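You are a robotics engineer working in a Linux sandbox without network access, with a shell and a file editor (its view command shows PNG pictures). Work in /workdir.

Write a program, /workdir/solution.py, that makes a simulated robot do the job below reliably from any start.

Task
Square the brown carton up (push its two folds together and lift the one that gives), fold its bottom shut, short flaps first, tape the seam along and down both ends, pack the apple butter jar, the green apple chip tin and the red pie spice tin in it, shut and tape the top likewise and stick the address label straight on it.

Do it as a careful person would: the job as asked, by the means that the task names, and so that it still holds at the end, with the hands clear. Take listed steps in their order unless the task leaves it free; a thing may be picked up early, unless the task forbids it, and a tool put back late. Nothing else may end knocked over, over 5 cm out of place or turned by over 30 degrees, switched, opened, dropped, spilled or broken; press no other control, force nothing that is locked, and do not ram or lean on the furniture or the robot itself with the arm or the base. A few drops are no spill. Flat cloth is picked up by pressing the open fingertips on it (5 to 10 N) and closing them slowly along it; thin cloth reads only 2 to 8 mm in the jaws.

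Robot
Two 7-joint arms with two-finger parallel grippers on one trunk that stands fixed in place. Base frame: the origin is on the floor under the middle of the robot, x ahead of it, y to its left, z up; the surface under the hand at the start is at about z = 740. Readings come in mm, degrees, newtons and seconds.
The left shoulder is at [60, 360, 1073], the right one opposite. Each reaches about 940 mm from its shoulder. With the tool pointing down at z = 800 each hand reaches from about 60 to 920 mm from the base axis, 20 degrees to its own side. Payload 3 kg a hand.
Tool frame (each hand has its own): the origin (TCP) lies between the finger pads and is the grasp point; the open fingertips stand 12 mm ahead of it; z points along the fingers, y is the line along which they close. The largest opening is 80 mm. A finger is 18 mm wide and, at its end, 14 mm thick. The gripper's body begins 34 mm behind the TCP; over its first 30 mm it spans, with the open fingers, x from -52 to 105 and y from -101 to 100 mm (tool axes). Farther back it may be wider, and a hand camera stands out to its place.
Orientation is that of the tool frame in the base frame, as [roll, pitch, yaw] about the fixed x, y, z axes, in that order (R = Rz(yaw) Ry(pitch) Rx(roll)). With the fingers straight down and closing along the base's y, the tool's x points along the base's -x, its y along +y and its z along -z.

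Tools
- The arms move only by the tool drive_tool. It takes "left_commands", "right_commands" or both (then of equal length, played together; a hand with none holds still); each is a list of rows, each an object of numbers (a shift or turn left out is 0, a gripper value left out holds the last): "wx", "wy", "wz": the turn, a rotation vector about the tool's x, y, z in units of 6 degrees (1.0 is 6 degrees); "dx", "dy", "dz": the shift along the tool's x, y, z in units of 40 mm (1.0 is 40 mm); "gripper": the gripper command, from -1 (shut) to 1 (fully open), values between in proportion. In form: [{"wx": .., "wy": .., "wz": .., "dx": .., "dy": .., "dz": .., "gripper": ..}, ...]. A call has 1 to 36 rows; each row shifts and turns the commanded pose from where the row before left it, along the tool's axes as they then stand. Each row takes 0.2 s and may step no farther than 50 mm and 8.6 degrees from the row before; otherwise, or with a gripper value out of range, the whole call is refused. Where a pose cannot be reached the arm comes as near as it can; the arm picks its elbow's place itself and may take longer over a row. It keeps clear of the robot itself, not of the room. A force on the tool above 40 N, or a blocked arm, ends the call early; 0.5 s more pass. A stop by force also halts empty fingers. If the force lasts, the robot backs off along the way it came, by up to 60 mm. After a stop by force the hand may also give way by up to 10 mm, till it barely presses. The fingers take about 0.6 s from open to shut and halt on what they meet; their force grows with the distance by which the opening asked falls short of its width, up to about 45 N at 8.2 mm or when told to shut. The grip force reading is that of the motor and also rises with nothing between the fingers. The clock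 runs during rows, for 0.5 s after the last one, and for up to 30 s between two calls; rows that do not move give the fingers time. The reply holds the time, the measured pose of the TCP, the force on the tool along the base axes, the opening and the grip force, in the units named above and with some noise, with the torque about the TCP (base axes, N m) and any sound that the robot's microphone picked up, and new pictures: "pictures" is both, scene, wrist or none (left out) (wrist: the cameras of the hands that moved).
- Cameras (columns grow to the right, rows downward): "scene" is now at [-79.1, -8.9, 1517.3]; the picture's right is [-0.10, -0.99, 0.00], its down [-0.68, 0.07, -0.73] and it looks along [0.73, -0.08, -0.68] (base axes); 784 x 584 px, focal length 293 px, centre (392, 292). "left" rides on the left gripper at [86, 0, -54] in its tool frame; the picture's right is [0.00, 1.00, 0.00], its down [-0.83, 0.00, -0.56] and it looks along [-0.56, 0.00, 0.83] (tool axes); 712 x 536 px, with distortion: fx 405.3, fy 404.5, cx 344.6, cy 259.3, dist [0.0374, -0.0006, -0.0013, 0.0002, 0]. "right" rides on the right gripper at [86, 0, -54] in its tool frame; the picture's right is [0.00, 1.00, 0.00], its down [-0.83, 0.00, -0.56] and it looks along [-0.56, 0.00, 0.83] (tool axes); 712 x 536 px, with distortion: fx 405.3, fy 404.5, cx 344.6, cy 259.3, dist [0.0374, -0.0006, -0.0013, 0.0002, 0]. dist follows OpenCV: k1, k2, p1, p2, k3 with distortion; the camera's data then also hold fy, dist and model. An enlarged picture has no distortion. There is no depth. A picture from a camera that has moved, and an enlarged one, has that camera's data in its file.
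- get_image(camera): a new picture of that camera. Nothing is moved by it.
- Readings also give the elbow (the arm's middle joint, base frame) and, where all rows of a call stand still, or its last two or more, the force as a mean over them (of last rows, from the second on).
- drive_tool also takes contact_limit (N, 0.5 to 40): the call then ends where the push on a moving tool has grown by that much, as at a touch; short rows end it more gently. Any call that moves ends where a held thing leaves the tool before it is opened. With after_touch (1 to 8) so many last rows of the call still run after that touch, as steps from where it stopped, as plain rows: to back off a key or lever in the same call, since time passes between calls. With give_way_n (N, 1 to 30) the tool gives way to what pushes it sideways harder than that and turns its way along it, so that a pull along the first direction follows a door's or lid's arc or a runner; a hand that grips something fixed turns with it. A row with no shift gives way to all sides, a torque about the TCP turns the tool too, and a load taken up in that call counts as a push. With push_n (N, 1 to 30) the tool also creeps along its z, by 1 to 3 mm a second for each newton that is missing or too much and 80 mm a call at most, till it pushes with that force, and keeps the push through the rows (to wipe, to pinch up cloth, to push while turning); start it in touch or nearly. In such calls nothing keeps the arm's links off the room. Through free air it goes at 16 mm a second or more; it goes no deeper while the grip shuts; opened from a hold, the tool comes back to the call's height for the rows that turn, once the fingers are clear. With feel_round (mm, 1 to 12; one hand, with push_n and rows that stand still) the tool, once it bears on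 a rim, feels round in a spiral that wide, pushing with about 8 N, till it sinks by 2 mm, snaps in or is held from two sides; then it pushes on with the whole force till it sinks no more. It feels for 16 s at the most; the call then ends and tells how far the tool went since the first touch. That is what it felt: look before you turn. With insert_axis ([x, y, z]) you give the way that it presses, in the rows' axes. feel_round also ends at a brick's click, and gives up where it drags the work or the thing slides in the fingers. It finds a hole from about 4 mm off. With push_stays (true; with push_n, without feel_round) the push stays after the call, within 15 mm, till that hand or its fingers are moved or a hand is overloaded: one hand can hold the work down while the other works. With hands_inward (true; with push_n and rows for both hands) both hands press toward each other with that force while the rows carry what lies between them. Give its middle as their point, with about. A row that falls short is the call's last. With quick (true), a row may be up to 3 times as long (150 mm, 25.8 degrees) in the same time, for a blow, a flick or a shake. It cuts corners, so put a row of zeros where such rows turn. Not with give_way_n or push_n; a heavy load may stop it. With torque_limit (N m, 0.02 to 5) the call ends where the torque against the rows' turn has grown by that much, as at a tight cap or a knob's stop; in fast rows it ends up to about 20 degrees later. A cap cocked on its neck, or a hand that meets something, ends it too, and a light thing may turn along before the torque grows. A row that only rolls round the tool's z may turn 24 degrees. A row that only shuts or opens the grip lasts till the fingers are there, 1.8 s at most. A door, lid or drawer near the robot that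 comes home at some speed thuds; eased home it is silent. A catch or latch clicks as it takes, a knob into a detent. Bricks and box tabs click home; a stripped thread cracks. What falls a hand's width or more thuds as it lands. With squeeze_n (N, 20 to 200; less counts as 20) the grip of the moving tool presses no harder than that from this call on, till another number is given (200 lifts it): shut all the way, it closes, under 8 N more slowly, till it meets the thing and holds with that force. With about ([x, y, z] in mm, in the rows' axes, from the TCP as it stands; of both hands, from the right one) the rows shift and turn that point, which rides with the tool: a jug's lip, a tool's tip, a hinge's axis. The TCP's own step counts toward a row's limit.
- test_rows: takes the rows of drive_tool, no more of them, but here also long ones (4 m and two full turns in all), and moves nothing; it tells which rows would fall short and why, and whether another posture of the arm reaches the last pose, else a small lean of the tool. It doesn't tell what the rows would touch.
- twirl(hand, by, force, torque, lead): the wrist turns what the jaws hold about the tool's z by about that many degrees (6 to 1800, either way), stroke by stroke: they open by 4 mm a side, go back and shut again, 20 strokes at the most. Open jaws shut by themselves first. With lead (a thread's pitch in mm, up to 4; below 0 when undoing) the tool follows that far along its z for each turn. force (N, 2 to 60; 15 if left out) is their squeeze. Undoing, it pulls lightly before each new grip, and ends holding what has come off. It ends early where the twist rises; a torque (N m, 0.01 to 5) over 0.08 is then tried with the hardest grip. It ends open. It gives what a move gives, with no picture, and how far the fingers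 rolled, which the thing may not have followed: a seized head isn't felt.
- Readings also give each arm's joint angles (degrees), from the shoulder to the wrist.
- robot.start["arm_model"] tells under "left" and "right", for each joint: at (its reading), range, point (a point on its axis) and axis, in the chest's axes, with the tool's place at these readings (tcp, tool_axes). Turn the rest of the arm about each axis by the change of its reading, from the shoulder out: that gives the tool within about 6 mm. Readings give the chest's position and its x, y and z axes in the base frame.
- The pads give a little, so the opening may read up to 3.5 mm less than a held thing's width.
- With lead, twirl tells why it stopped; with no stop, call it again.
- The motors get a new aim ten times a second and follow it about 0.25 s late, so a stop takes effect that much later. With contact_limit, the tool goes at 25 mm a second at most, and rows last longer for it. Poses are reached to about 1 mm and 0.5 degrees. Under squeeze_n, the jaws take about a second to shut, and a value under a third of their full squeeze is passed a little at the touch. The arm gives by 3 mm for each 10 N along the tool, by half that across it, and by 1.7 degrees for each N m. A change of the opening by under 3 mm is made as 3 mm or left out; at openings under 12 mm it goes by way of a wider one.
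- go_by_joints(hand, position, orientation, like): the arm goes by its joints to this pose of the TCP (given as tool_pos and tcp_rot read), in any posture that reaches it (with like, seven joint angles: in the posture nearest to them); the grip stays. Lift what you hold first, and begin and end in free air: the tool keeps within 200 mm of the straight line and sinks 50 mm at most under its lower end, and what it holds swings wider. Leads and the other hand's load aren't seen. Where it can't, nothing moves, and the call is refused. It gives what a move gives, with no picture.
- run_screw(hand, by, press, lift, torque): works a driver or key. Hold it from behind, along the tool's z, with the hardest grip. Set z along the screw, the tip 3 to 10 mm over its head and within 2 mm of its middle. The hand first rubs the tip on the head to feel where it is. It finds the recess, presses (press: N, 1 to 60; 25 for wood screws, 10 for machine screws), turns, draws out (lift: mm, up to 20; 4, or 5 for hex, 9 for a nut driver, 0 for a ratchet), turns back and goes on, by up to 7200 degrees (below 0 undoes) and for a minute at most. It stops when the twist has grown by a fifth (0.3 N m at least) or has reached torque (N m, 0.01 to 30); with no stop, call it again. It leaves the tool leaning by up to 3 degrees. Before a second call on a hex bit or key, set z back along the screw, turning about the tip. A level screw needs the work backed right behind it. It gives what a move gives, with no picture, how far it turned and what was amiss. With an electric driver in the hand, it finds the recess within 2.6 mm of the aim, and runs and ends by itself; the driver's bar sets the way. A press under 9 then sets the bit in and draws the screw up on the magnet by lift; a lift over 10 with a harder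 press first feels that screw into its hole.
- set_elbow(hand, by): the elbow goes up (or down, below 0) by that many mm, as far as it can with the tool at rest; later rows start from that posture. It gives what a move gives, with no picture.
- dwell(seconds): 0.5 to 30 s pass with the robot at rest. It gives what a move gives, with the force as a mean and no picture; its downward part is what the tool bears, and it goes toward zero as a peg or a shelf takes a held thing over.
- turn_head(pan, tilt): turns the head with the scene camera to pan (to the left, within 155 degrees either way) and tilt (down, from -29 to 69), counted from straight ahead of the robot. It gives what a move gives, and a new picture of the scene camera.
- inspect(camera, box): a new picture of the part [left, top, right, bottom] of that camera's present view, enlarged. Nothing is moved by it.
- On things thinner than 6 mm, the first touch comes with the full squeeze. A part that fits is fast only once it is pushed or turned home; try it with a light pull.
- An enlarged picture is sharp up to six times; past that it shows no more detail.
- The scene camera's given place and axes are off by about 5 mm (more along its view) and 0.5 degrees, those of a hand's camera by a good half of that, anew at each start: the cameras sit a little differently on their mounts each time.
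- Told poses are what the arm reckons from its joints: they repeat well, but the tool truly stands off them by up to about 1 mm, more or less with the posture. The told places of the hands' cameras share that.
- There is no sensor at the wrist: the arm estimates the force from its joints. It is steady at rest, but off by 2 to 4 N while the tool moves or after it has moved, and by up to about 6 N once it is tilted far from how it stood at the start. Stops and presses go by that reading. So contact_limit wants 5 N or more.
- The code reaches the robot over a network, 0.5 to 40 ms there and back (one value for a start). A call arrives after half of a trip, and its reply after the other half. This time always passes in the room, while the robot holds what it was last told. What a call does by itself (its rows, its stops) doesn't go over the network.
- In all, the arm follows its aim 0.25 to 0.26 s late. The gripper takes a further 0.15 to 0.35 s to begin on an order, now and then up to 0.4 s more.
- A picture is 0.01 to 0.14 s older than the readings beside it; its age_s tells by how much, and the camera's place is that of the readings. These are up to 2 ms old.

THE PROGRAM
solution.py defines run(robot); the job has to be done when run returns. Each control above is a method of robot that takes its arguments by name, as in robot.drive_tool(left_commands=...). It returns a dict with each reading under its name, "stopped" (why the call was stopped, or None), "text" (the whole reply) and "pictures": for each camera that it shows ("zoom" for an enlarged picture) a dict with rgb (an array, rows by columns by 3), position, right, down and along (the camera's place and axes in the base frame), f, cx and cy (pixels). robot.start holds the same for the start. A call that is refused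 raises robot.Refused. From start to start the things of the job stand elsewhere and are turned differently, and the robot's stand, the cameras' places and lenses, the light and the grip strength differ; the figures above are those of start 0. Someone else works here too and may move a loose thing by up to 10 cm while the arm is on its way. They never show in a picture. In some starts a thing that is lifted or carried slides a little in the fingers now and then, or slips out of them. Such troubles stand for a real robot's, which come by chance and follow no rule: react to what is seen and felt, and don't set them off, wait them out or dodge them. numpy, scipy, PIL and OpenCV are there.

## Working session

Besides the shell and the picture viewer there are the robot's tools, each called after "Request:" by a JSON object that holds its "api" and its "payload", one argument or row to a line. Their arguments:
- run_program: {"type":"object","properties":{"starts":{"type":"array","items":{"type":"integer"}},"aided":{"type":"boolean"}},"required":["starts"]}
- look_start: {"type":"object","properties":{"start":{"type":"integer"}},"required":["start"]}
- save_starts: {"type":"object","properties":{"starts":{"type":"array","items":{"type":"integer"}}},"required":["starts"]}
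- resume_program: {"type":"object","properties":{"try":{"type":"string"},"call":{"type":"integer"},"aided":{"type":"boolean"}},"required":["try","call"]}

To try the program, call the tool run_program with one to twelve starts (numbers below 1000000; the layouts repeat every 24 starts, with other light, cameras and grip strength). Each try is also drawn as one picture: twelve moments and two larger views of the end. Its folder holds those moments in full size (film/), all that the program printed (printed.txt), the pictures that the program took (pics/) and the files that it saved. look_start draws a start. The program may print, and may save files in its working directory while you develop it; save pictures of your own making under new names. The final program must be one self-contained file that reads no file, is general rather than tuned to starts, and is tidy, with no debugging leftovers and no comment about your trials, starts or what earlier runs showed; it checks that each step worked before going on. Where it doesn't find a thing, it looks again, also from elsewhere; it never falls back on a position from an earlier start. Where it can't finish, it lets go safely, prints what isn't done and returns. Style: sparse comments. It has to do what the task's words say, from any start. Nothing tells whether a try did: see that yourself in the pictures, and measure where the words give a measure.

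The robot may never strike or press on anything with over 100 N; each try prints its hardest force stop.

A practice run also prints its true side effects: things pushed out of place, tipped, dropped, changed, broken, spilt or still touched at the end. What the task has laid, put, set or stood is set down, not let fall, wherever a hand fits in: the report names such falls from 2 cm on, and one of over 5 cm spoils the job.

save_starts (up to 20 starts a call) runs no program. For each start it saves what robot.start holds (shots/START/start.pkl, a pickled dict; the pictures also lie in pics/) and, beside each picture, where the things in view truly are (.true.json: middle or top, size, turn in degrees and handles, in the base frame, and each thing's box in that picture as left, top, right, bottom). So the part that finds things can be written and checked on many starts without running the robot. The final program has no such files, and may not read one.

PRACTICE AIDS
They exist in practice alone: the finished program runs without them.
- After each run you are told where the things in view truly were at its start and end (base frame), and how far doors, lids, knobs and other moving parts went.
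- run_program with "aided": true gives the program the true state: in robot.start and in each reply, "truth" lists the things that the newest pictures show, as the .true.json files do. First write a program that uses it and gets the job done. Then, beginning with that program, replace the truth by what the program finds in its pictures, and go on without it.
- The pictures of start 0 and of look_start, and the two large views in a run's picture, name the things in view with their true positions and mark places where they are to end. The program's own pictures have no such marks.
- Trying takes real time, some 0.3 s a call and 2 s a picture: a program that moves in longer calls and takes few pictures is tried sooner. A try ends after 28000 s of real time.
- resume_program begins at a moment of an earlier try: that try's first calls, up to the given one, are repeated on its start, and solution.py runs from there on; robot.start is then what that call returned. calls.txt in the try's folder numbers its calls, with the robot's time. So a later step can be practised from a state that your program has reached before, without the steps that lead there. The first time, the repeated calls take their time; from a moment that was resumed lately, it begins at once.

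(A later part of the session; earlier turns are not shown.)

```bash
cd /workdir && cat src/f_job.py src/z_run.py
```

```text
# ---------------------------------------------------------------- the job's state

Site = namedtuple('Site', 'work flat shelf')


class Job:
    def __init__(self, robot):
        self.arms = Arms(robot)
        self.eyes = Eyes(self.arms)
        self.goods = {}  # those that stand on the table
        self.packed = {}
        self.fold_heights = itertools.cycle((9, 10.5, 8))
        self.box = self.gun = self.gun_home = self.label = self.site = self.lifted = None
        self.squeezed, self.bottom_up, self.flaps, self.tape_run = False, True, OPEN, False

    def rim(self):
        """The height of the upper long flaps' hinges."""
        return TABLE + 2 * LONG_HINGE + (FLAP if self.bottom_up else CARD / 2) + 0.5

    def on_box(self, along, across, z):
        return level(self.box, z) + along * heading(self.box[2]) + across * heading(self.box[2] + 90)

    def attempt(self, step, tries=3):
        """Repeats a step, which looks afresh each time, until it works."""
        for tries_left in reversed(range(tries)):
            try:
                return step(self)
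            except Trouble as trouble:
                if not tries_left:
                    raise
                print(f'Trying again: {trouble}')
                self.arms.let_go()

    def obstacles(self):
        return self.goods if self.bottom_up else {**self.goods, OPEN_CARTON: self.box}

    def locate_flat_carton(self):
        self.arms.home()
        place = find_flat_carton(self.eyes.zoom_at(self.box, 230), self.eyes.table)
        self.box = self.eyes.search('flat carton', find_flat_carton, 'left') if place is None else place

    def locate_box(self, name, shape, guesses=((),), doubt=(), above=0):
        """Fits the carton's place near where it should be, and any further parameters from their guesses."""
        self.arms.home()
        options = dict(doubt=V(30, 30, 15, *doubt))
        for radius, shifts in ((150, (0,)), (250, (-70, 0, 70))):
            views = [self.eyes.zoom_at(self.box, radius, 260)]
            starts = [V(*self.box + shift, *guess) for shift in block(shifts, shifts, (0,)) for guess in guesses]
            found = best_fit(shape, starts, views[0], 'card', 0.7, reaches=(30, 20, 10, 5, 3, 2), **options)
            if found is not None:
                break
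        else:
            raise Trouble(f'the carton is not seen {name}')
        if above:
            views.append(self.eyes.look_over('left', found, above, 170, found[2] + 180))
            found, _ = fit(shape, found, views, 'card', (5, 3, 2), **options)
            self.arms.home('left')
        self.box = found[:3]
        return found[3:], views


def look_round(job):
    """Finds everything and picks the places to work at."""
    eyes = job.eyes
    job.arms.home()
    job.box = eyes.survey()
    job.gun = eyes.search('tape gun', find_gun, 'right')
    job.label = eyes.search('address label', find_label, 'right')
    for good in GOODS:
        job.goods[good] = look_for(job, good)[:2]
    feeder_side = feeder_outline(job.label)[:, 1].max()
    table = eyes.table
    free_to = table.front + 380 if table.leaflet is None else table.leaflet[:, 0].min()
    x = max(table.front + 90, min(610, free_to - 225))
    flat = V(x, max(40, feeder_side + 305), -90)
    # This place and turn of the seam leave the taping arm the most room in its joints.
    y, azimuth = (np.interp(x, (525, 610, 645), values) for values in ((80, 10, -15), (10, 1, -3)))
    work = V(x, max(y, feeder_side + 130), azimuth)
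    job.site = Site(work, flat, max(flat[1] + 335, job.box[1] + 250))


# ---------------------------------------------------------------- the jar and the tins

HAND_POINTS = np.vstack([block((-9, 9), (-54, -40, 40, 54), (TIP,)), block((-9, 9), (-66, 66), (-9,)),
                         block((-28, 28), range(-102, 103, 17), (-37, -68, -100)), block((-52,), (-20, 20), (-45, -83)),
                         block((50, 68, 86), (-13, 13), (-37,)), block((105,), (-13, 13), (-52,)),
                         drum((0, 0), 48, (-110, -140))[::3]])
FIRM, SHALLOW = 16, 2  # how far from a good's top the TCP holds it
RAISING = ((180, -30), (0, 50))  # turns and tilts from which the hand can bring a fallen good upright

# The camera lies toward the azimuth; a positive tilt raises it.
Clasp = namedtuple('Clasp', 'x y z azimuth tilt')


def clasp_pose(clasp, up=0):
    x, y, z, azimuth, tilt = clasp
    return pose((x, y, z + up), aim(sin(tilt) * heading(azimuth) - cos(tilt) * Z, heading(azimuth)))


def clasp_way(start, end, up):
    return [clasp_pose(clasp, up) for clasp in np.linspace(start, end, 10)]


def upright_clasps(good, place, tilts, depth):
    return [Clasp(*place, TABLE + good.height - depth, azimuth, tilt) for tilt in tilts for azimuth in range(75, 256, 15)]


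def fallen_clasps(good, place, turns_and_tilts):
    grip = level(place) - (good.height / 2 - FIRM) * heading(place[2])
    return [Clasp(*grip[:2], TABLE + good.radius + 2, (place[2] + turn + 40) % 360 - 40, tilt) for turn, tilt in turns_and_tilts]


def room(good, things, points):
    """How far the points keep from the things other than that good."""
    return min([np.hypot(*(points[points[:, 2] < TABLE + other.height + 8, :2] - place[:2]).T).min(initial=999) - other.radius
                for other, place in things.items() if other != good], default=50)


def best_clasp(good, things, clasps):
    """The one in which the left hand keeps clearest of the other things and of its joints' limits, or None."""
    rated = []
    for clasp in clasps:
        clear = room(good, things, carry(clasp_pose(clasp), HAND_POINTS))
        margin = leeway('left', clasp_pose(clasp), clasp_pose(clasp, 110)) if clear > 7 else -1
        if margin > 5:
            rated.append((min(clear, 25) + min(margin, 25) - 0.3 * abs(clasp.tilt) - 0.04 * abs(clasp.azimuth - 180), clasp))
    return max(rated)[1] if rated else None


def packing_clasp(good, things):
    return best_clasp(good, things, upright_clasps(good, things[good], [good.tilt], SHALLOW))


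def holds(arms, good):
    return abs(arms.opening('left') + 1.5 - 2 * good.lid_radius) < 6


def look_for(job, good):
    return job.eyes.search(good.name, lambda view, table: find_good(view, table, good, job.gun), 'left')


def approach(job, good, clasp):
    """Brings the open hand over a standing good and aims the clasp anew by its camera."""
    arms, top = job.arms, TABLE + good.height - clasp.z
    arms.go('left', [clasp_pose(clasp, 130), clasp_pose(clasp, top + 50)], jaws=80)
    arms.go('left', clasp_pose(clasp, top + 26), step=15, wait=2)
    view = job.eyes.look('left')
    place, _ = fit(partial(lid, good), V(*clasp[:2]), [view], good.colour, (10, 5, 3))
    if apart(place, clasp) > 10 or view.tone(good.colour)[silhouette(view, lid(good, place)) > 0].mean() < 0.55:
        raise Trouble(f'the {good.name} is not where it was')
    return Clasp(*place, *clasp[2:])


def take_good(job, good, clasp):
    arms = job.arms
    if arms.go('left', clasp_pose(clasp), step=10, wait=1, contact_limit=9):
        raise Trouble(f'the fingers struck the {good.name}')
    arms.grip('left', 0)
    if not holds(arms, good):
        raise Trouble(f'the fingers missed the {good.name}')


def carrying_way(job, good, start, end):
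    """Low over the table, where a fall does little harm: round the other things if it can be, else over them."""
    def detour(p):
        return apart(start, p) + apart(p, end)

    held = drum((0, 0), good.radius + 10, (TABLE + 10,))
    middle = np.add(start, end) / 2
    spots = block(np.arange(job.eyes.table.front + 50, max(start.x, end.x), 30), np.linspace(start.y, end.y, 7), (0,))
    for spot in [middle, *sorted(spots, key=detour)]:
        via = V(*spot[:2], *middle[2:])
        way = clasp_way(start, via, 26) + clasp_way(via, end, 26)[1:]
        swept = np.vstack([[*carry(T, HAND_POINTS), *held + level(T[:3, 3], 0)] for T in way[2:-2]])
        if room(good, job.obstacles(), swept) > 7 and leeway('left', *way[::3]) > 5:
            return way
    return clasp_way(start, end, 92)


def move_good(job, good, start, end):
    arms, way = job.arms, carrying_way(job, good, start, end)
    take_good(job, good, start)
    arms.go('left', way + [clasp_pose(end, 20)], step=20, turn=6)
    if not holds(arms, good):
        raise Trouble(f'the {good.name} slipped out of the fingers')
    arms.go('left', clasp_pose(end, -1), step=5, wait=1, contact_limit=7)
    arms.grip('left', 80)
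    arms.go('left', clasp_pose(end, 110), step=25)
    job.goods[good] = V(end.x, end.y)


def shelved(job, good):
    return job.goods[good][1] > job.site.shelf - 8 and packing_clasp(good, job.goods) is not None


def shelf_places(job, good):
    """Free places beside the working area from which this good, and those already there, can be packed."""
    table, shelf = job.eyes.table, job.site.shelf
    near = max(table.front + 50, 480)
    spots = block(np.arange(near, 810, 20), np.arange(shelf, table.left - 45, 20), (0,))[:, :2]
    for spacing, spot in itertools.product((95, 75), sorted(spots, key=lambda p: p[0] + 0.7 * p[1])):
        goods = {**job.goods, good: spot}
        if all(apart(spot, place) > spacing for other, place in goods.items() if other != good):
            if all(packing_clasp(other, goods) for other in goods if other == good or shelved(job, other)):
                yield spot


def plan_aside(job, goods):
    """The first of these goods that can be put aside, with the clasps for taking it and for setting it down."""
    for good in goods:
        pick = partial(best_clasp, good, job.obstacles())
        start = pick(upright_clasps(good, job.goods[good], (0, -15, -25, -35, -42), FIRM))
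        for spot in shelf_places(job, good) if start else ():
            end = pick(upright_clasps(good, spot, [start.tilt], FIRM))
            if end:
                return good, start, end
    raise Trouble('the goods stand so that the hand cannot get at them')


def put_aside(job, goods):
    good, start, end = plan_aside(job, goods)
    move_good(job, good, approach(job, good, start), end)


def plan_raising(job, good, place):
    """Clasps that stand a fallen good on the shelf or lay it where this can be done next, or None."""
    pick = partial(best_clasp, good, job.obstacles())
    for hold in (*RAISING, *itertools.product((180, 0), (0, -20, 25))):
        start = pick(fallen_clasps(good, place, [hold]))
        for spot in shelf_places(job, good) if start else ():
            if hold in RAISING:
                end = pick(upright_clasps(good, spot, [start.tilt - math.copysign(90, start.tilt)], FIRM))
            else:
                places = [p for p in block(spot[:1], spot[1:], range(-90, 91, 30)) if pick(fallen_clasps(good, p, RAISING))]
                end = pick([clasp for p in places for clasp in fallen_clasps(good, p, [hold])])
            if end and leeway('left', *clasp_way(start, end, 60)) > 5:
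                return start, end
    return None


def locate_goods(job):
    """Finds the goods that are still on the table, and stands up any that has fallen over."""
    for _ in range(6):
        places = {good: look_for(job, good) for good in job.goods}
        job.goods = {good: place[:2] for good, place in places.items()}
        fallen = next((good for good in places if len(places[good]) == 3), None)
        if fallen is None:
            return
        clasps = plan_raising(job, fallen, places[fallen])
        if clasps:
            job.arms.go('left', [clasp_pose(clasps[0], up) for up in (220, 130, 70)], jaws=80, step=30)
            move_good(job, fallen, *clasps)
        else:
            put_aside(job, [good for good in places if 0 < apart(places[good], places[fallen]) < 130])
    raise Trouble('the goods do not stay upright')


def make_room(job):
    for _ in range(6):
        locate_goods(job)
        in_the_way = [good for good in GOODS if not shelved(job, good)]
        if not in_the_way:
            return
        put_aside(job, sorted(in_the_way, key=lambda good: -good.tilt))
    raise Trouble('the goods are still in the way')


# ---------------------------------------------------------------- the job

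STEPS = (  # what it is, how it is done and how often it may be tried
    ('finding the things', look_round, 2),
    ('making room', make_room, 6),
    ('squaring the carton up', square_up, 4),
    ('standing it bottom up', stand_bottom_up, 3),
    ('folding the bottom shut', fold_flaps, 4),
    ('taping the bottom', tape_seam, 3),
    ('tipping the carton on end', tip_on_end, 3),
    ('standing it upright', stand_upright, 3),
    ('spreading the top flaps', spread_long_flaps, 3),
    *((f'packing the {good.name}', partial(pack_good, good), 5) for good in GOODS),
    ('raising the top flaps', erect_long_flaps, 3),
    ('folding the top shut', fold_flaps, 4),
    ('taping the top', tape_seam, 3),
    ('sticking the label on', stick_label, 1),
    ('pressing the label down', press_label, 2),
    ('putting the tape gun back', return_gun, 3))


def run(robot):
    job = Job(robot)
    for k, (_, step, tries) in enumerate(STEPS):
        try:
            job.attempt(step, tries)
        except Exception as trouble:
            print(f'Stopped: {trouble}. Not done: {", ".join(name for name, _, _ in STEPS[k:])}.')
            job.arms.let_go()
            return
    print('The carton is packed, taped and labelled.')
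```

```bash
cd /workdir && cat src/i_tape.py
```

```text
# ---------------------------------------------------------------- taping

# The hand in the gun's frame. So tilted, the camera's housing backs the handle against the roll's weight.
GUN_GRIP = pose((-36, -18.4, -6), aim(V(sin(13.5), 0, -cos(13.5)), -X))
GUN_SLIDING_GRIP = pose((-45, -18.4, 13), aim(-Z, -X))
ROLLER, ROLLER_RADIUS = V(141.5, -51.9, -1), 12


def locate_gun(job):
    job.gun = job.eyes.search('tape gun', find_gun, 'right')
    T = gun_frame(job.gun) @ GUN_GRIP
    job.arms.go('right', shifted(T, 120 * Z - 29 * heading(job.gun[2])), jaws=50, wait=2)
    place = best_fit(gun_red_parts, [job.gun], job.eyes.look('right'), 'red', 0.6, reaches=(10, 5, 3, 2))
    if place is None:
        raise Trouble('the tape gun is not where it was')
    job.gun = place


def holds_gun(arms):
    return 16 < arms.opening('right') < 28


def grip_gun(job, grip):
    arms, T = job.arms, gun_frame(job.gun) @ grip
    arms.go('right', pose(level(T[:3, 3], TABLE + 75), T[:3, :3]), jaws=46, step=25)
    if arms.go('right', T, step=10, wait=1, contact_limit=12):
        raise Trouble('the fingers struck the tape gun')
    arms.grip('right', 0)
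    if not holds_gun(arms):
        raise Trouble('the fingers missed the tape gun')
    return T


def slide_gun(job, to):
    arms, T = job.arms, grip_gun(job, GUN_SLIDING_GRIP)
    U = gun_frame(to) @ GUN_SLIDING_GRIP
    arms.go('right', [shifted(T, 1.5 * Z), shifted(U, 1.5 * Z), U], step=12, wait=1)
    arms.grip('right', 50, wait=1)
    arms.go('right', shifted(U, 45 * Z), step=20)
    job.gun = to


def room_for_gun(job, near):
    """The nearest place for the gun where the hand that holds it keeps clear of the label feeder."""
    outline = cv2.convexHull(np.vstack([feeder_outline(job.label), *label_sheet(job.label)])[:, :2].astype(np.float32))
    for shift in range(0, 90, 5):
        place = near - shift * Y
        points = carry(gun_frame(place) @ GUN_GRIP, HAND_POINTS)
        if all(cv2.pointPolygonTest(outline, tuple(p[:2]), True) < -14 for p in points[points[:, 2] < LABEL_Z + 8]):
            break
    return place


def take_gun(job):
    """Lifts the gun from wherever it lies; job.gun is then where it is to be put down."""
    locate_gun(job)
    if job.gun_home is None:
        job.gun_home = job.gun
    place = room_for_gun(job, job.gun)
    if apart(place, job.gun) > 7:
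        slide_gun(job, place)
        locate_gun(job)
    T = grip_gun(job, GUN_GRIP)
    job.arms.go('right', shifted(T, 120 * Z), step=15, wait=2)
    if not holds_gun(job.arms):
        raise Trouble('the tape gun slipped out of the fingers')
    job.gun = room_for_gun(job, job.gun_home)


def gun_way(job):
    """From over the gun's place to beside the carton. It turns nose down near the robot, where the arm has room."""
    T = gun_frame(job.gun) @ GUN_GRIP
    turning = pose((min(T[0, 3], 630), -400, 985), T[:3, :3])
    return [shifted(T, 120 * Z), turning, shifted(roller_at(job, 20, job.rim() + 70, 0), -200 * Y)]


def put_gun_down(job):
    arms, T, way = job.arms, gun_frame(job.gun) @ GUN_GRIP, gun_way(job)
    arms.go('right', way[::-1] if arms.aimed['right'][2, 2] > -0.7 else way[0], step=25, turn=6)
    arms.go('right', shifted(T, 0.5 * Z), step=5, wait=2, contact_limit=9)
    arms.grip('right', 46, wait=1)
    arms.go('right', shifted(T, 110 * Z), step=25)


def return_gun(job):
    locate_gun(job)
    if apart(job.gun, job.gun_home) > 100 or abs(wrap(job.gun[2] - job.gun_home[2])) > 20:
        take_gun(job)
        put_gun_down(job)
        locate_gun(job)
    if apart(job.gun, job.gun_home) > 15:
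        slide_gun(job, job.gun_home)
        job.gun = job.eyes.search('tape gun', find_gun, 'right')
    job.arms.home()
    if apart(job.gun, job.gun_home) > 25:
        raise Trouble('the tape gun is not back in its place')


def roller_at(job, along, z, lean):
    """The hand's pose for the gun with its roller there on the seam, its handle leaning away from the robot."""
    ahead = heading(job.box[2])
    nose, roll_side = -cos(lean) * Z - sin(lean) * ahead, cos(lean) * ahead - sin(lean) * Z
    R = np.column_stack([nose, roll_side, np.cross(nose, roll_side)])
    return pose(job.on_box(along, 0, z) - R @ ROLLER, R) @ GUN_GRIP


def hold_flaps(job):
    def hold(dz):
        return pose(job.on_box(-75, 0, job.rim() + 2 + TIP + dz), down(job.box[2] + 180))

    arms = job.arms
    arms.go('left', [hold(110), hold(60)], jaws=70, step=30, wait=1)
    idle = arms.force('left')[2]
    arms.go('left', hold(8), step=8)
    arms.go('left', hold(-7), step=4, wait=2)
    if arms.force('left')[2] - idle < 6:
        raise Trouble('the fingers have not come down on the flaps')


def hold_from_the_side(job):
    """Once tape holds the far half of the seam, the left hand makes way for the gun."""
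    arms, top = job.arms, job.rim() + 1.75
    ahead, left = heading(job.box[2]), heading(job.box[2] + 90)

    def side(dz):
        return touching(aim(-left - Z, left), job.on_box(10, 56, top + dz), Z)

    T = arms.aimed['left']
    arms.go('left', shifted(T, 25 * Z), step=8)
    arms.go('left', [shifted(T, 40 * Z + 60 * left - 20 * ahead), shifted(T, 60 * Z + 160 * left - 20 * ahead),
                     shifted(side(60), 110 * left), side(25)], jaws=60)
    arms.go('left', side(-10), step=8, wait=2)


def run_tape(job):
    """Up the far wall, along the seam and down the near wall, where a tilt of the gun cuts the tape.

    The roller is felt onto each face and lifted round the corners, on which it would jam.
    """
    arms, top, ahead = job.arms, job.rim() + 1.75, heading(job.box[2])
    wall, shut = HALF_LENGTH + CARD / 2 + ROLLER_RADIUS, arms.opening('right')

    def at(along, dz, lean, sag=0):
        T = roller_at(job, along, top + dz, lean)
        return turned(T, T[:3, 3], np.cross(Z, ahead), -sag)

    def pried():
        """The angle by which the gun has turned between the jaws, going by their opening."""
        return (arms.opening('right') - shut) / 0.26

    def bear(way, normal, push, give):
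        """How far into the face the roller is aimed to push so hard, with give mm for a newton.

        It pushes harder while no tape is heard to rip off the roll. Where the push pries the jaws open
        first, it also tells how much more would be needed.
        """
        idle, width, depth = arms.force('right') @ normal, arms.opening('right'), push * give * 0.7
        rips = arms.heard['rip']
        for _ in range(6):
            arms.go('right', way(depth), step=4, wait=2)
            missing = (push + 4 * (arms.heard['rip'] == rips) - (arms.force('right') @ normal - idle)) * give
            if missing < 1.5 * give:
                return depth + min(missing, 0), 0
            if arms.opening('right') > width + 0.35:
                return depth, 5
            depth += min(missing, 4)
        raise Trouble('the roller does not bear on the carton')

    def roll(*way):
        if arms.go('right', way, step=5, wait=1, contact_limit=15):
            raise Trouble('the tape gun caught on the carton')

    arms.go('right', gun_way(job), step=25, turn=6)
    for harder in (0, 3, 6):
        arms.go('right', at(140, 45, -4), step=25, turn=6)
        arms.go('right', at(wall + 14, -47, -4), step=20, wait=2)
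        depth, more = bear(lambda d: at(wall - d, -47, -4), ahead, 6.5, 1.1)
        snaps, far = arms.heard['snap'], wall - depth - more - harder
        roll(at(far, -10, -4), at(far, -2, -4), at(far + 4, 20, -4))
        arms.go('right', at(94, 20, 5), step=6, turn=4, wait=2)
        high = ROLLER_RADIUS - bear(lambda d: at(94, ROLLER_RADIUS - d, 5), Z, 8, 0.5)[0]
        if arms.heard['snap'] == snaps:
            break
        arms.go('right', at(94, 45, 5), step=10)
    roll(at(20, high, 15))
    hold_from_the_side(job)
    roll(at(-40, high - 1, 8), at(-98, high - 1.5, 5))
    # The flatter the gun lies, the less the wall's push pries a weak grip open.
    flat = np.interp(arms.squeeze('right'), (20, 30), (-76, -64))
    arms.go('right', [at(-108, high + 6, 0), at(-wall - 4, high, -30), at(-wall - 7, -9, flat)], step=12, turn=5, wait=2)
    sag = pried()
    depth, more = bear(lambda d: at(d - wall, -9, flat, sag), -ahead, 6.5, 0.7)
    roll(at(depth + more / 2 - wall, -50, flat, sag))
    for depth, lean in ((50, -52), (50, -42), (50, -38), (50, -35), (48, -31)):
        arms.go('right', at(2 - wall, -depth, lean, pried()), turn=3, wait=1)
        if 'snap' in arms.last['text']:
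            break
    arms.go('right', shifted(arms.aimed['right'], -28 * ahead), step=15)
    job.tape_run = True


def leave_seam(job):
    """The gun comes off the carton before the hand that steadies it."""
    arms, top = job.arms, job.rim() + 1.75
    roller = carry(arms.aimed['right'] @ inverse(GUN_GRIP), ROLLER)
    over_carton = roller[1] > job.box[1] - 100
    if over_carton:
        arms.go('right', shifted(arms.aimed['right'], max(0, top + 45 - roller[2]) * Z), step=15)
    T = arms.aimed['left']
    arms.go('left', [shifted(T, 70 * Z), shifted(T, 100 * Z + 80 * heading(job.box[2] + 90)), HOME['left']], step=30)
    if over_carton:
        arms.go('right', roller_at(job, -60, top + 80, 0), step=25, turn=6)


def taped(job, view, stations, least):
    """Whether at nearly all the stations (along, z) the carton's middle differs in colour from its sides."""
    def colours(across):
        points = np.array([[job.on_box(along, b, z) for b in across] for along, z in stations])
        return np.log(np.median(sample(view.rgb, view.project(points)), axis=1) + 10)

    sides = (colours(range(-55, -36, 2)) + colours(range(37, 56, 2))) / 2
    return (np.linalg.norm(colours(range(-12, 13, 2)) - sides, axis=1) > least).mean() > 0.9


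def seam_taped(job, view):
    stations = [(along, job.rim() + 1.75) for along in range(-90, 91, 6)]
    return job.flaps[[LEFT, RIGHT]].min() > 70 and taped(job, view, stations, 0.09)


def fully_taped(job):
    def end_taped(view, along):
        return taped(job, view, [(along, top - depth) for depth in range(12, 36, 2)], 0.4)

    view, _ = locate_standing(job, SHUT, SPRUNG, close=True)
    top, wall = job.rim() + 1.75, HALF_LENGTH + CARD / 2
    if not (seam_taped(job, view) and end_taped(view, -wall)):
        return False
    aside = pose(job.on_box(40, 120, top + 120), down(job.box[2] + 100))
    job.arms.go('left', aside, jaws=80)
    view = job.eyes.look_over('left', job.on_box(wall, 0, 0), top - TABLE + 110, 75, job.box[2] + 15)
    job.arms.go('left', aside)
    return end_taped(view, wall)


def tape_seam(job):
    if not (job.tape_run and fully_taped(job)):
        locate_standing(job, SPRUNG, SHUT, close=True)
        job.attempt(take_gun)
        try:
            hold_flaps(job)
            run_tape(job)
        finally:
            leave_seam(job)
            if holds_gun(job.arms):
                put_gun_down(job)
        if not fully_taped(job):
            job.tape_run = False
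            raise Trouble('the tape does not run along the seam and down both ends')
    job.tape_run = False
```

```bash
cd /workdir && cat src/g_square.py src/h_close.py
```

```text
# ---------------------------------------------------------------- squaring the carton up

def slide_carton(job):
    """Draws the flat carton, with two fingertips on it, to where both hands get at its folds."""
    def fingers(place, turn):
        return pose(level(place, TABLE + 25), down(180 + turn))

    arms = job.arms
    for _ in range(6):
        job.locate_flat_carton()
        goal = job.site.flat
        turn = np.clip(wrap(goal[2] - job.box[2]), -110, 110)
        if apart(job.box, goal) < 12 and abs(turn) < 5:
            return
        T = fingers(job.box, -turn / 2)
        hand = 'left' if leeway('left', T, shifted(T, 120 * Z)) > 10 else 'right'
        if leeway(hand, fingers(goal, turn / 2)) < 10:
            goal = V(goal[0], 0)
        arms.go(hand, [shifted(T, 120 * Z), shifted(T, 12 * Z)], jaws=80)
        arms.go(hand, shifted(T, -3 * Z), step=4)
        arms.go(hand, [], wait=4, push_n=12)
        arms.sync(hand)
        T = arms.aimed[hand]
        way = [T] * 3 + [pose(V(T[0, 3], goal[1], T[2, 3]), T[:3, :3]), pose(level(goal, T[2, 3]), down(180 + turn / 2))]
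        arms.go(hand, way, step=12, turn=4, push_n=12)
        arms.sync(hand)
        arms.go(hand, shifted(arms.aimed[hand], 120 * Z), wait=2)
        arms.sync(hand)
        job.box = V(*goal[:2], job.box[2] + turn)
    raise Trouble('the flat carton does not follow the fingers')


class Folds:
    """Hand poses at the lying carton: u runs along the wall on the table, from its middle to the right."""
    LEFT_TIP, OPENING = V(-9, 0, TIP), 36
    # Each leg: the corner's angle, the fingers' preload, the left end's rise and the left hand's lean.
    LEGS = np.array([(30, 4, 0, 0), (40, 2, 0, 0), (48, 1, 0, 0), (54, 1, 2, 14), (62, 1, 4, 27), (72, 0, 7, 38),
                     (80, 0, 7, 40), (88, 0, 7, 40)])

    def __init__(self, arms, place, corner):
        self.arms, self.corner, self.right = arms, corner, heading(place[2])
        self.ahead = np.cross(Z, self.right)
        self.origin = level(place) - 70 * cos(corner) * self.right
        self.ends = V(-240, 97) + 140 * cos(corner) + 2 * sin(corner)  # where the folds would be if it were flat

    def left_at(self, u, z, lean=0):
        R = aim(rot(self.ahead, -lean) @ -Z, -self.right)
        return pose(self.origin + u * self.right + z * Z - R @ self.LEFT_TIP, R)

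    def right_tip(self, finger):
        return V(0, finger * self.OPENING / 2, TIP)

    def right_at(self, u, z, lean=20, finger=-1):
        R = aim(rot(self.ahead, lean) @ -Z, -self.ahead)
        return pose(self.origin + u * self.right + z * Z - R @ self.right_tip(finger), R)

    def hands(self, legs, up=0):
        left, right = self.ends
        return ([self.left_at(left + 140 * (1 - cos(corner)) - 4 * sin(corner) + 200 * (1 - cos(rise)) + preload,
                              1.5 + 200 * sin(rise) + up, lean) for corner, preload, rise, lean in legs],
                [self.right_at(right - preload, 140 * sin(corner) + 1 + up) for corner, preload, _, _ in legs])

    def where(self, hand, tip):
        p = carry(self.arms.pose(hand), tip) - self.origin
        return p @ self.right, p[2]

    def tips(self):
        return V(self.where('left', self.LEFT_TIP)[0], self.where('right', self.right_tip(-1))[0])

    def squeeze(self):
        return (self.arms.force('right') - self.arms.force('left')) @ self.right / 2


def break_open(job, height):
    """Pushes the flat carton's folds together, the right one at that height, and lifts that one."""
    arms = job.arms
    folds = Folds(arms, job.box, 2)

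    def beside(inward):
        return folds.left_at(inward - 114, 1.5), folds.right_at(254 - inward, height)

    arms.move(folds.left_at(-114, 130), folds.right_at(254, 130), jaws={'left': 45, 'right': folds.OPENING})
    arms.move(folds.left_at(-114, 35), folds.right_at(254, 40), step=30)
    if arms.move(*beside(0), step=8, wait=2, contact_limit=12):
        raise Trouble('a finger struck the flat carton')
    idle, inward = folds.squeeze(), 12
    while True:
        arms.move(*beside(inward), step=3, wait=2)
        if folds.squeeze() - idle > 29:
            break
        inward += min(8, (32 - folds.squeeze() + idle) * 0.42)
        if inward > 42:
            arms.move(*beside(0), step=5)
            raise Trouble('the folds do not push back')
    folds.ends = folds.tips()
    give = (np.ptp(folds.ends) - 368) / 2 + inward
    arms.move(*folds.hands([(6, give, 0, 0), (10, give, 0, 0), (14, give * 0.8, 0, 0), (20, give * 0.45, 0, 0)]), step=5, wait=1)
    if np.ptp(folds.ends) - np.ptp(folds.tips()) < 4.2:
        arms.move(*[[near, far] for near, far in zip(beside(14), beside(0))], step=5)
        raise Trouble('the fold does not give')
    return folds


def take_folds(job, corner):
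    """Sets the hands to a carton that is already partly open."""
    arms = job.arms
    folds = Folds(arms, job.box, corner)
    lean = np.interp(corner, folds.LEGS[:, 0], folds.LEGS[:, 3])
    clear = [(corner, -14, 0, lean)]
    arms.move(*folds.hands(clear, 130), jaws={'left': 45, 'right': folds.OPENING})
    arms.move(*folds.hands(clear, 35), step=30)
    if arms.move(*folds.hands(clear), step=8, wait=2, contact_limit=12):
        raise Trouble('a finger struck the carton')
    arms.move(*folds.hands([(corner, 2, 0, lean)]), step=4)
    return folds


def raise_walls(arms, folds):
    """Brings the folds together until the walls stand; the right hand then keeps the carton from springing back."""
    legs = [(corner, preload, min(rise, (corner - folds.corner) / 3), lean)
            for corner, preload, rise, lean in folds.LEGS if corner > folds.corner]
    arms.move(*folds.hands(legs), step=7, turn=4)
    T = arms.aimed['right']
    arms.go('right', [T] * 4 + [shifted(T, -15 * folds.right)], step=4, push_n=17, push_stays=True)
    T = arms.aimed['left']
    arms.go('left', [shifted(T, -15 * folds.right), shifted(T, 20 * Z - 45 * folds.right)], step=8)
    arms.go('left', [shifted(T, 130 * Z - 110 * folds.right), HOME['left']])


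def overbend(job, folds, seconds):
    """Leans the walls well past upright and holds them there, since card springs back."""
    arms, tip = job.arms, folds.right_tip(1)
    arms.go('right', shifted(arms.aimed['right'], -25 * folds.right), step=5, push_n=14)
    foot = folds.where('right', tip)[0] - 140 * cos(104)

    def on_corner(corner, dz, lean=4):
        return folds.right_at(foot + 140 * cos(corner), 140 * sin(corner) + dz, lean, 1)

    arms.go('right', [on_corner(110, 5, 14), on_corner(117, 4, 8), on_corner(125, 4), on_corner(133, 4)], step=7)
    arms.go('right', [], wait=8, push_n=9, push_stays=True)
    arms.call('dwell', seconds=seconds)
    u, z = folds.where('right', tip)
    foot, dz = u - 140 * cos(135), z - 140 * sin(135)
    arms.go('right', [on_corner(corner, dz - 2) for corner in (128, 120, 112, 105, 97, 90)] + [on_corner(90, dz + 12)], step=7)
    arms.go('right', [on_corner(90, dz + 90), HOME['right']], wait=2)
    arms.sync()
    job.box = V(*(folds.origin + (foot - 100) * folds.right)[:2], job.box[2])


def locate_lying(job):
    (corner,), _ = job.locate_box('lying', lambda p: lying_carton(p[:3], p[3]), [(90,), (65,), (40,), (12,)], (20,))
    return corner


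def square_up(job):
    corner = locate_lying(job) if job.squeezed else 0
    if corner < 7:
        slide_carton(job)
        job.squeezed = True
    if corner < 82:
        folds = break_open(job, next(job.fold_heights)) if corner < 7 else take_folds(job, corner)
        raise_walls(job.arms, folds)
        overbend(job, folds, 28)
        corner = locate_lying(job)
    if abs(corner - 90) > 8:
        raise Trouble(f'the carton stands at {corner:.0f} degrees, not square')


def hang_by_flap(job, hinge, way):
    """Pinches a level flap whose hinge lies along `way` from the hand, lifts the carton and lets it hang."""
    arms = job.arms
    R = aim(cos(20) * way - sin(20) * Z, np.cross(Z, way))
    T = pose(hinge - 47 * R[:, 2], R)
    arms.swing('left', shifted(T, 130 * Z - 110 * R[:, 2]), wrist_over('left', T)[1])
    arms.go('left', [shifted(T, 50 * Z - 80 * R[:, 2]), shifted(T, -55 * R[:, 2])], jaws=78)
    arms.go('left', T, step=15)
    if not 1 < arms.grip('left', 0, wait=3) < 7:
        raise Trouble('the fingers missed the flap')
    return T


def stand_bottom_up(job):
    arms, work = job.arms, job.site.work
    corner = locate_lying(job)
    right = heading(job.box[2])
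    ahead = np.cross(Z, right)
    T = hang_by_flap(job, level(job.box, TABLE + 145) + 70 * cos(corner) * right - LONG_HINGE * ahead, ahead)
    hanging = pose(level(job.box, TABLE + 290), down(90))
    U = pose(level(work, TABLE + 223) + HALF_WIDTH * heading(work[2] + 90), down(work[2] + 180))
    arms.go('left', [shifted(T, 50 * Z), between(shifted(T, 130 * Z), hanging, 0.5), hanging, shifted(U, 45 * Z)], step=25, turn=6)
    arms.go('left', U, step=8, wait=2)
    arms.grip('left', 30)
    arms.go('left', shifted(U, 60 * Z), step=15)
    job.box = work.copy()
    locate_standing(job, OPEN)


# ---------------------------------------------------------------- folding the flaps

def locate_standing(job, *guesses, close=False):
    """Finds the standing carton and the angles of its upper flaps, which are like one of the guesses."""
    def shape(p):
        return standing_carton(p[:3], p[3:7], p[7], job.bottom_up)

    above = job.rim() - TABLE + 290 if close else 0
    found, views = job.locate_box('standing', shape, [(*flaps, 90) for flaps in guesses], (6, 6, 6, 6, 4), above)
    job.flaps = V(*(flap_angle(job, views, flap, found[4]) if -25 < angle < 78 else angle for flap, angle in enumerate(found[:4])))
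    if job.flaps[[LEFT, RIGHT]].max() > 20:
        job.flaps[[NEAR, FAR]] = SPRUNG[[NEAR, FAR]]
    return views


def flap_angle(job, views, flap, corner):
    """A folded flap is no part of the outline, so it is found by the sharp lines of its three edges."""
    slopes = [np.dstack(np.gradient(np.log(view.rgb[..., 0] + 20))[::-1]) for view in views]
    edges = (((1, 5), (3, 7)), ((0, 1), (2, 3)), ((4, 5), (6, 7)))

    def sharpness(slope, a, b):
        normal = unit(b - a)[::-1] * V(1, -1)
        lines = a + np.linspace(0.15, 0.85, 20)[:, None] * (b - a) + V(-1, 0, 1)[:, None, None] * normal
        steep = abs(sample(slope, lines) @ normal)
        return (steep / (steep + 0.05)).mean(1).max()

    def match(angle):
        slab = standing_carton(job.box, OPEN + angle, corner, job.bottom_up)[3 * flap + 1]
        return sum(max(sharpness(slope, *view.project(slab[list(ends)])) for ends in faces)
                   for view, slope in zip(views, slopes) for faces in edges)

    return max(range(-40 if flap in (LEFT, RIGHT) else -10, 91, 2), key=match)


def touching(R, point, normal):
    """The pose with axes R whose fingertips touch, at point, a face with that outward normal."""
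    return pose(point - R @ V(9 * np.clip(-5 * R[:, 0] @ normal, -1, 1), 0, TIP), R)


def preload(angle):
    return np.interp(angle, (0, 30), (3, 1))


def fold_short(hand, job, start):
    """Shut fingertips follow a short flap's edge past level: the left hand the near one, the right the far one."""
    arms, sign = job.arms, 1 if hand == 'left' else -1
    inward, side = sign * heading(job.box[2]), sign * heading(job.box[2] + 90)
    hinge = job.on_box(-sign * HALF_LENGTH, sign * 27, job.rim() - 4)
    most = 108 if job.bottom_up else 104

    def edge(angle, dz):
        lean = 0 if hand == 'left' else np.interp(angle, (20, 65), (20, 0))
        R = aim(-cos(lean) * Z - sin(lean) * side, side)
        tip = hinge + (70 * sin(angle) - 4) * inward + (70 * cos(angle) + 1.75 * sin(angle) + dz) * Z + 9 * side
        return pose(tip - R @ V(9, 0, TIP), R)

    start = start if start > 8 else 0
    arms.go(hand, [edge(start, 70), edge(start, 14)], jaws=0, step=30)
    arms.go(hand, edge(start, -preload(start)), step=7, wait=1)
    arms.go(hand, [edge(a, -preload(a)) for a in np.linspace(start + 5, start + 30, 6)], step=6)
    arms.go(hand, [edge(a, -1) for a in np.linspace(start + 40, most, 8)], step=10, wait=3)
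    arms.go(hand, [edge(a, 2) for a in np.linspace(most, 50, 5)] + [edge(50, 15)], step=14)
    arms.go(hand, [edge(50, 110), HOME[hand]])


def long_edge(job, hand, angle, dz):
    """Shut fingertips on the edge of the long flap on that hand's side."""
    inward = heading(job.box[2] + (-90 if hand == 'left' else 90))
    tilt = np.interp(angle, (0, 55), (10 if hand == 'left' else 28, 42))
    R = aim(sin(tilt) * inward - cos(tilt) * Z, -inward)
    along, outer = sin(angle) * inward + cos(angle) * Z, sin(angle) * Z - cos(angle) * inward
    edge = level(job.box, job.rim()) - HALF_WIDTH * inward + 70 * along + (1.75 + 9 * max(0, sin(angle + tilt - 90))) * outer
    return pose(edge + dz * Z - TIP * R[:, 2], R)


def long_arc(job, hand, first, last, steps):
    return [long_edge(job, hand, a, -preload(a)) for a in np.linspace(first, last, steps)]


def leave_long(job, hand):
    arms = job.arms
    arms.go(hand, [long_edge(job, hand, a, 3) for a in np.linspace(90, 35, 5)] + [long_edge(job, hand, 35, 40)], step=14)
    arms.go(hand, [long_edge(job, hand, 20, 100), HOME[hand]])


def fold_right_long(job, start):
    """The left hand keeps both short flaps down until the long one is over them."""
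    arms, left, start = job.arms, heading(job.box[2] + 90), start - 3.5

    def hold(dz):
        return pose(job.on_box(0, 38, job.rim() - 4 + TIP + dz), down(job.box[2] + 90))

    over = long_edge(job, 'right', start, 20)
    arms.move([hold(150), hold(55)], [shifted(over, 70 * Z - 60 * left), over], jaws={'left': 80, 'right': 0}, step=30)
    arms.go('left', hold(1), step=8, wait=1)
    arms.go('right', long_arc(job, 'right', start, start, 1), step=7, wait=2)
    arms.go('right', long_arc(job, 'right', start + 5, 40, 9), step=7)
    arms.go('left', [hold(30), shifted(hold(90), 4 * left), shifted(hold(170), 60 * left), HOME['left']], step=30)
    arms.go('right', long_arc(job, 'right', 48, 91, 6), step=9, wait=3)
    leave_long(job, 'right')


def fold_left_long(job, start):
    arms, start = job.arms, start - 1
    arms.go('left', [long_edge(job, 'left', start, 80), long_edge(job, 'left', start, 14)], jaws=0, step=30)
    arms.go('left', long_arc(job, 'left', start, start, 1), step=7, wait=1)
    arms.go('left', long_arc(job, 'left', start + 5, 30, 7) + long_arc(job, 'left', 40, 91, 6), step=9, wait=3)
    leave_long(job, 'left')


def fold_flaps(job):
    """The short flaps first. Each one springs back to about its rest angle until tape holds it."""
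    order = ((NEAR, partial(fold_short, 'left'), 57), (FAR, partial(fold_short, 'right'), 57),
             (RIGHT, fold_right_long, 41), (LEFT, fold_left_long, 41))
    locate_standing(job, job.flaps, close=True)
    for k, (flap, fold, rest) in enumerate(order):
        if any(job.flaps[later] > angle - 16 for later, _, angle in order[k:]):
            continue
        before = job.flaps.copy()
        fold(job, before[flap])
        job.flaps[flap] = rest
        locate_standing(job, job.flaps, before, close=True)
        if job.flaps[flap] <= rest - 16:
            raise Trouble('a flap has not stayed folded')
```

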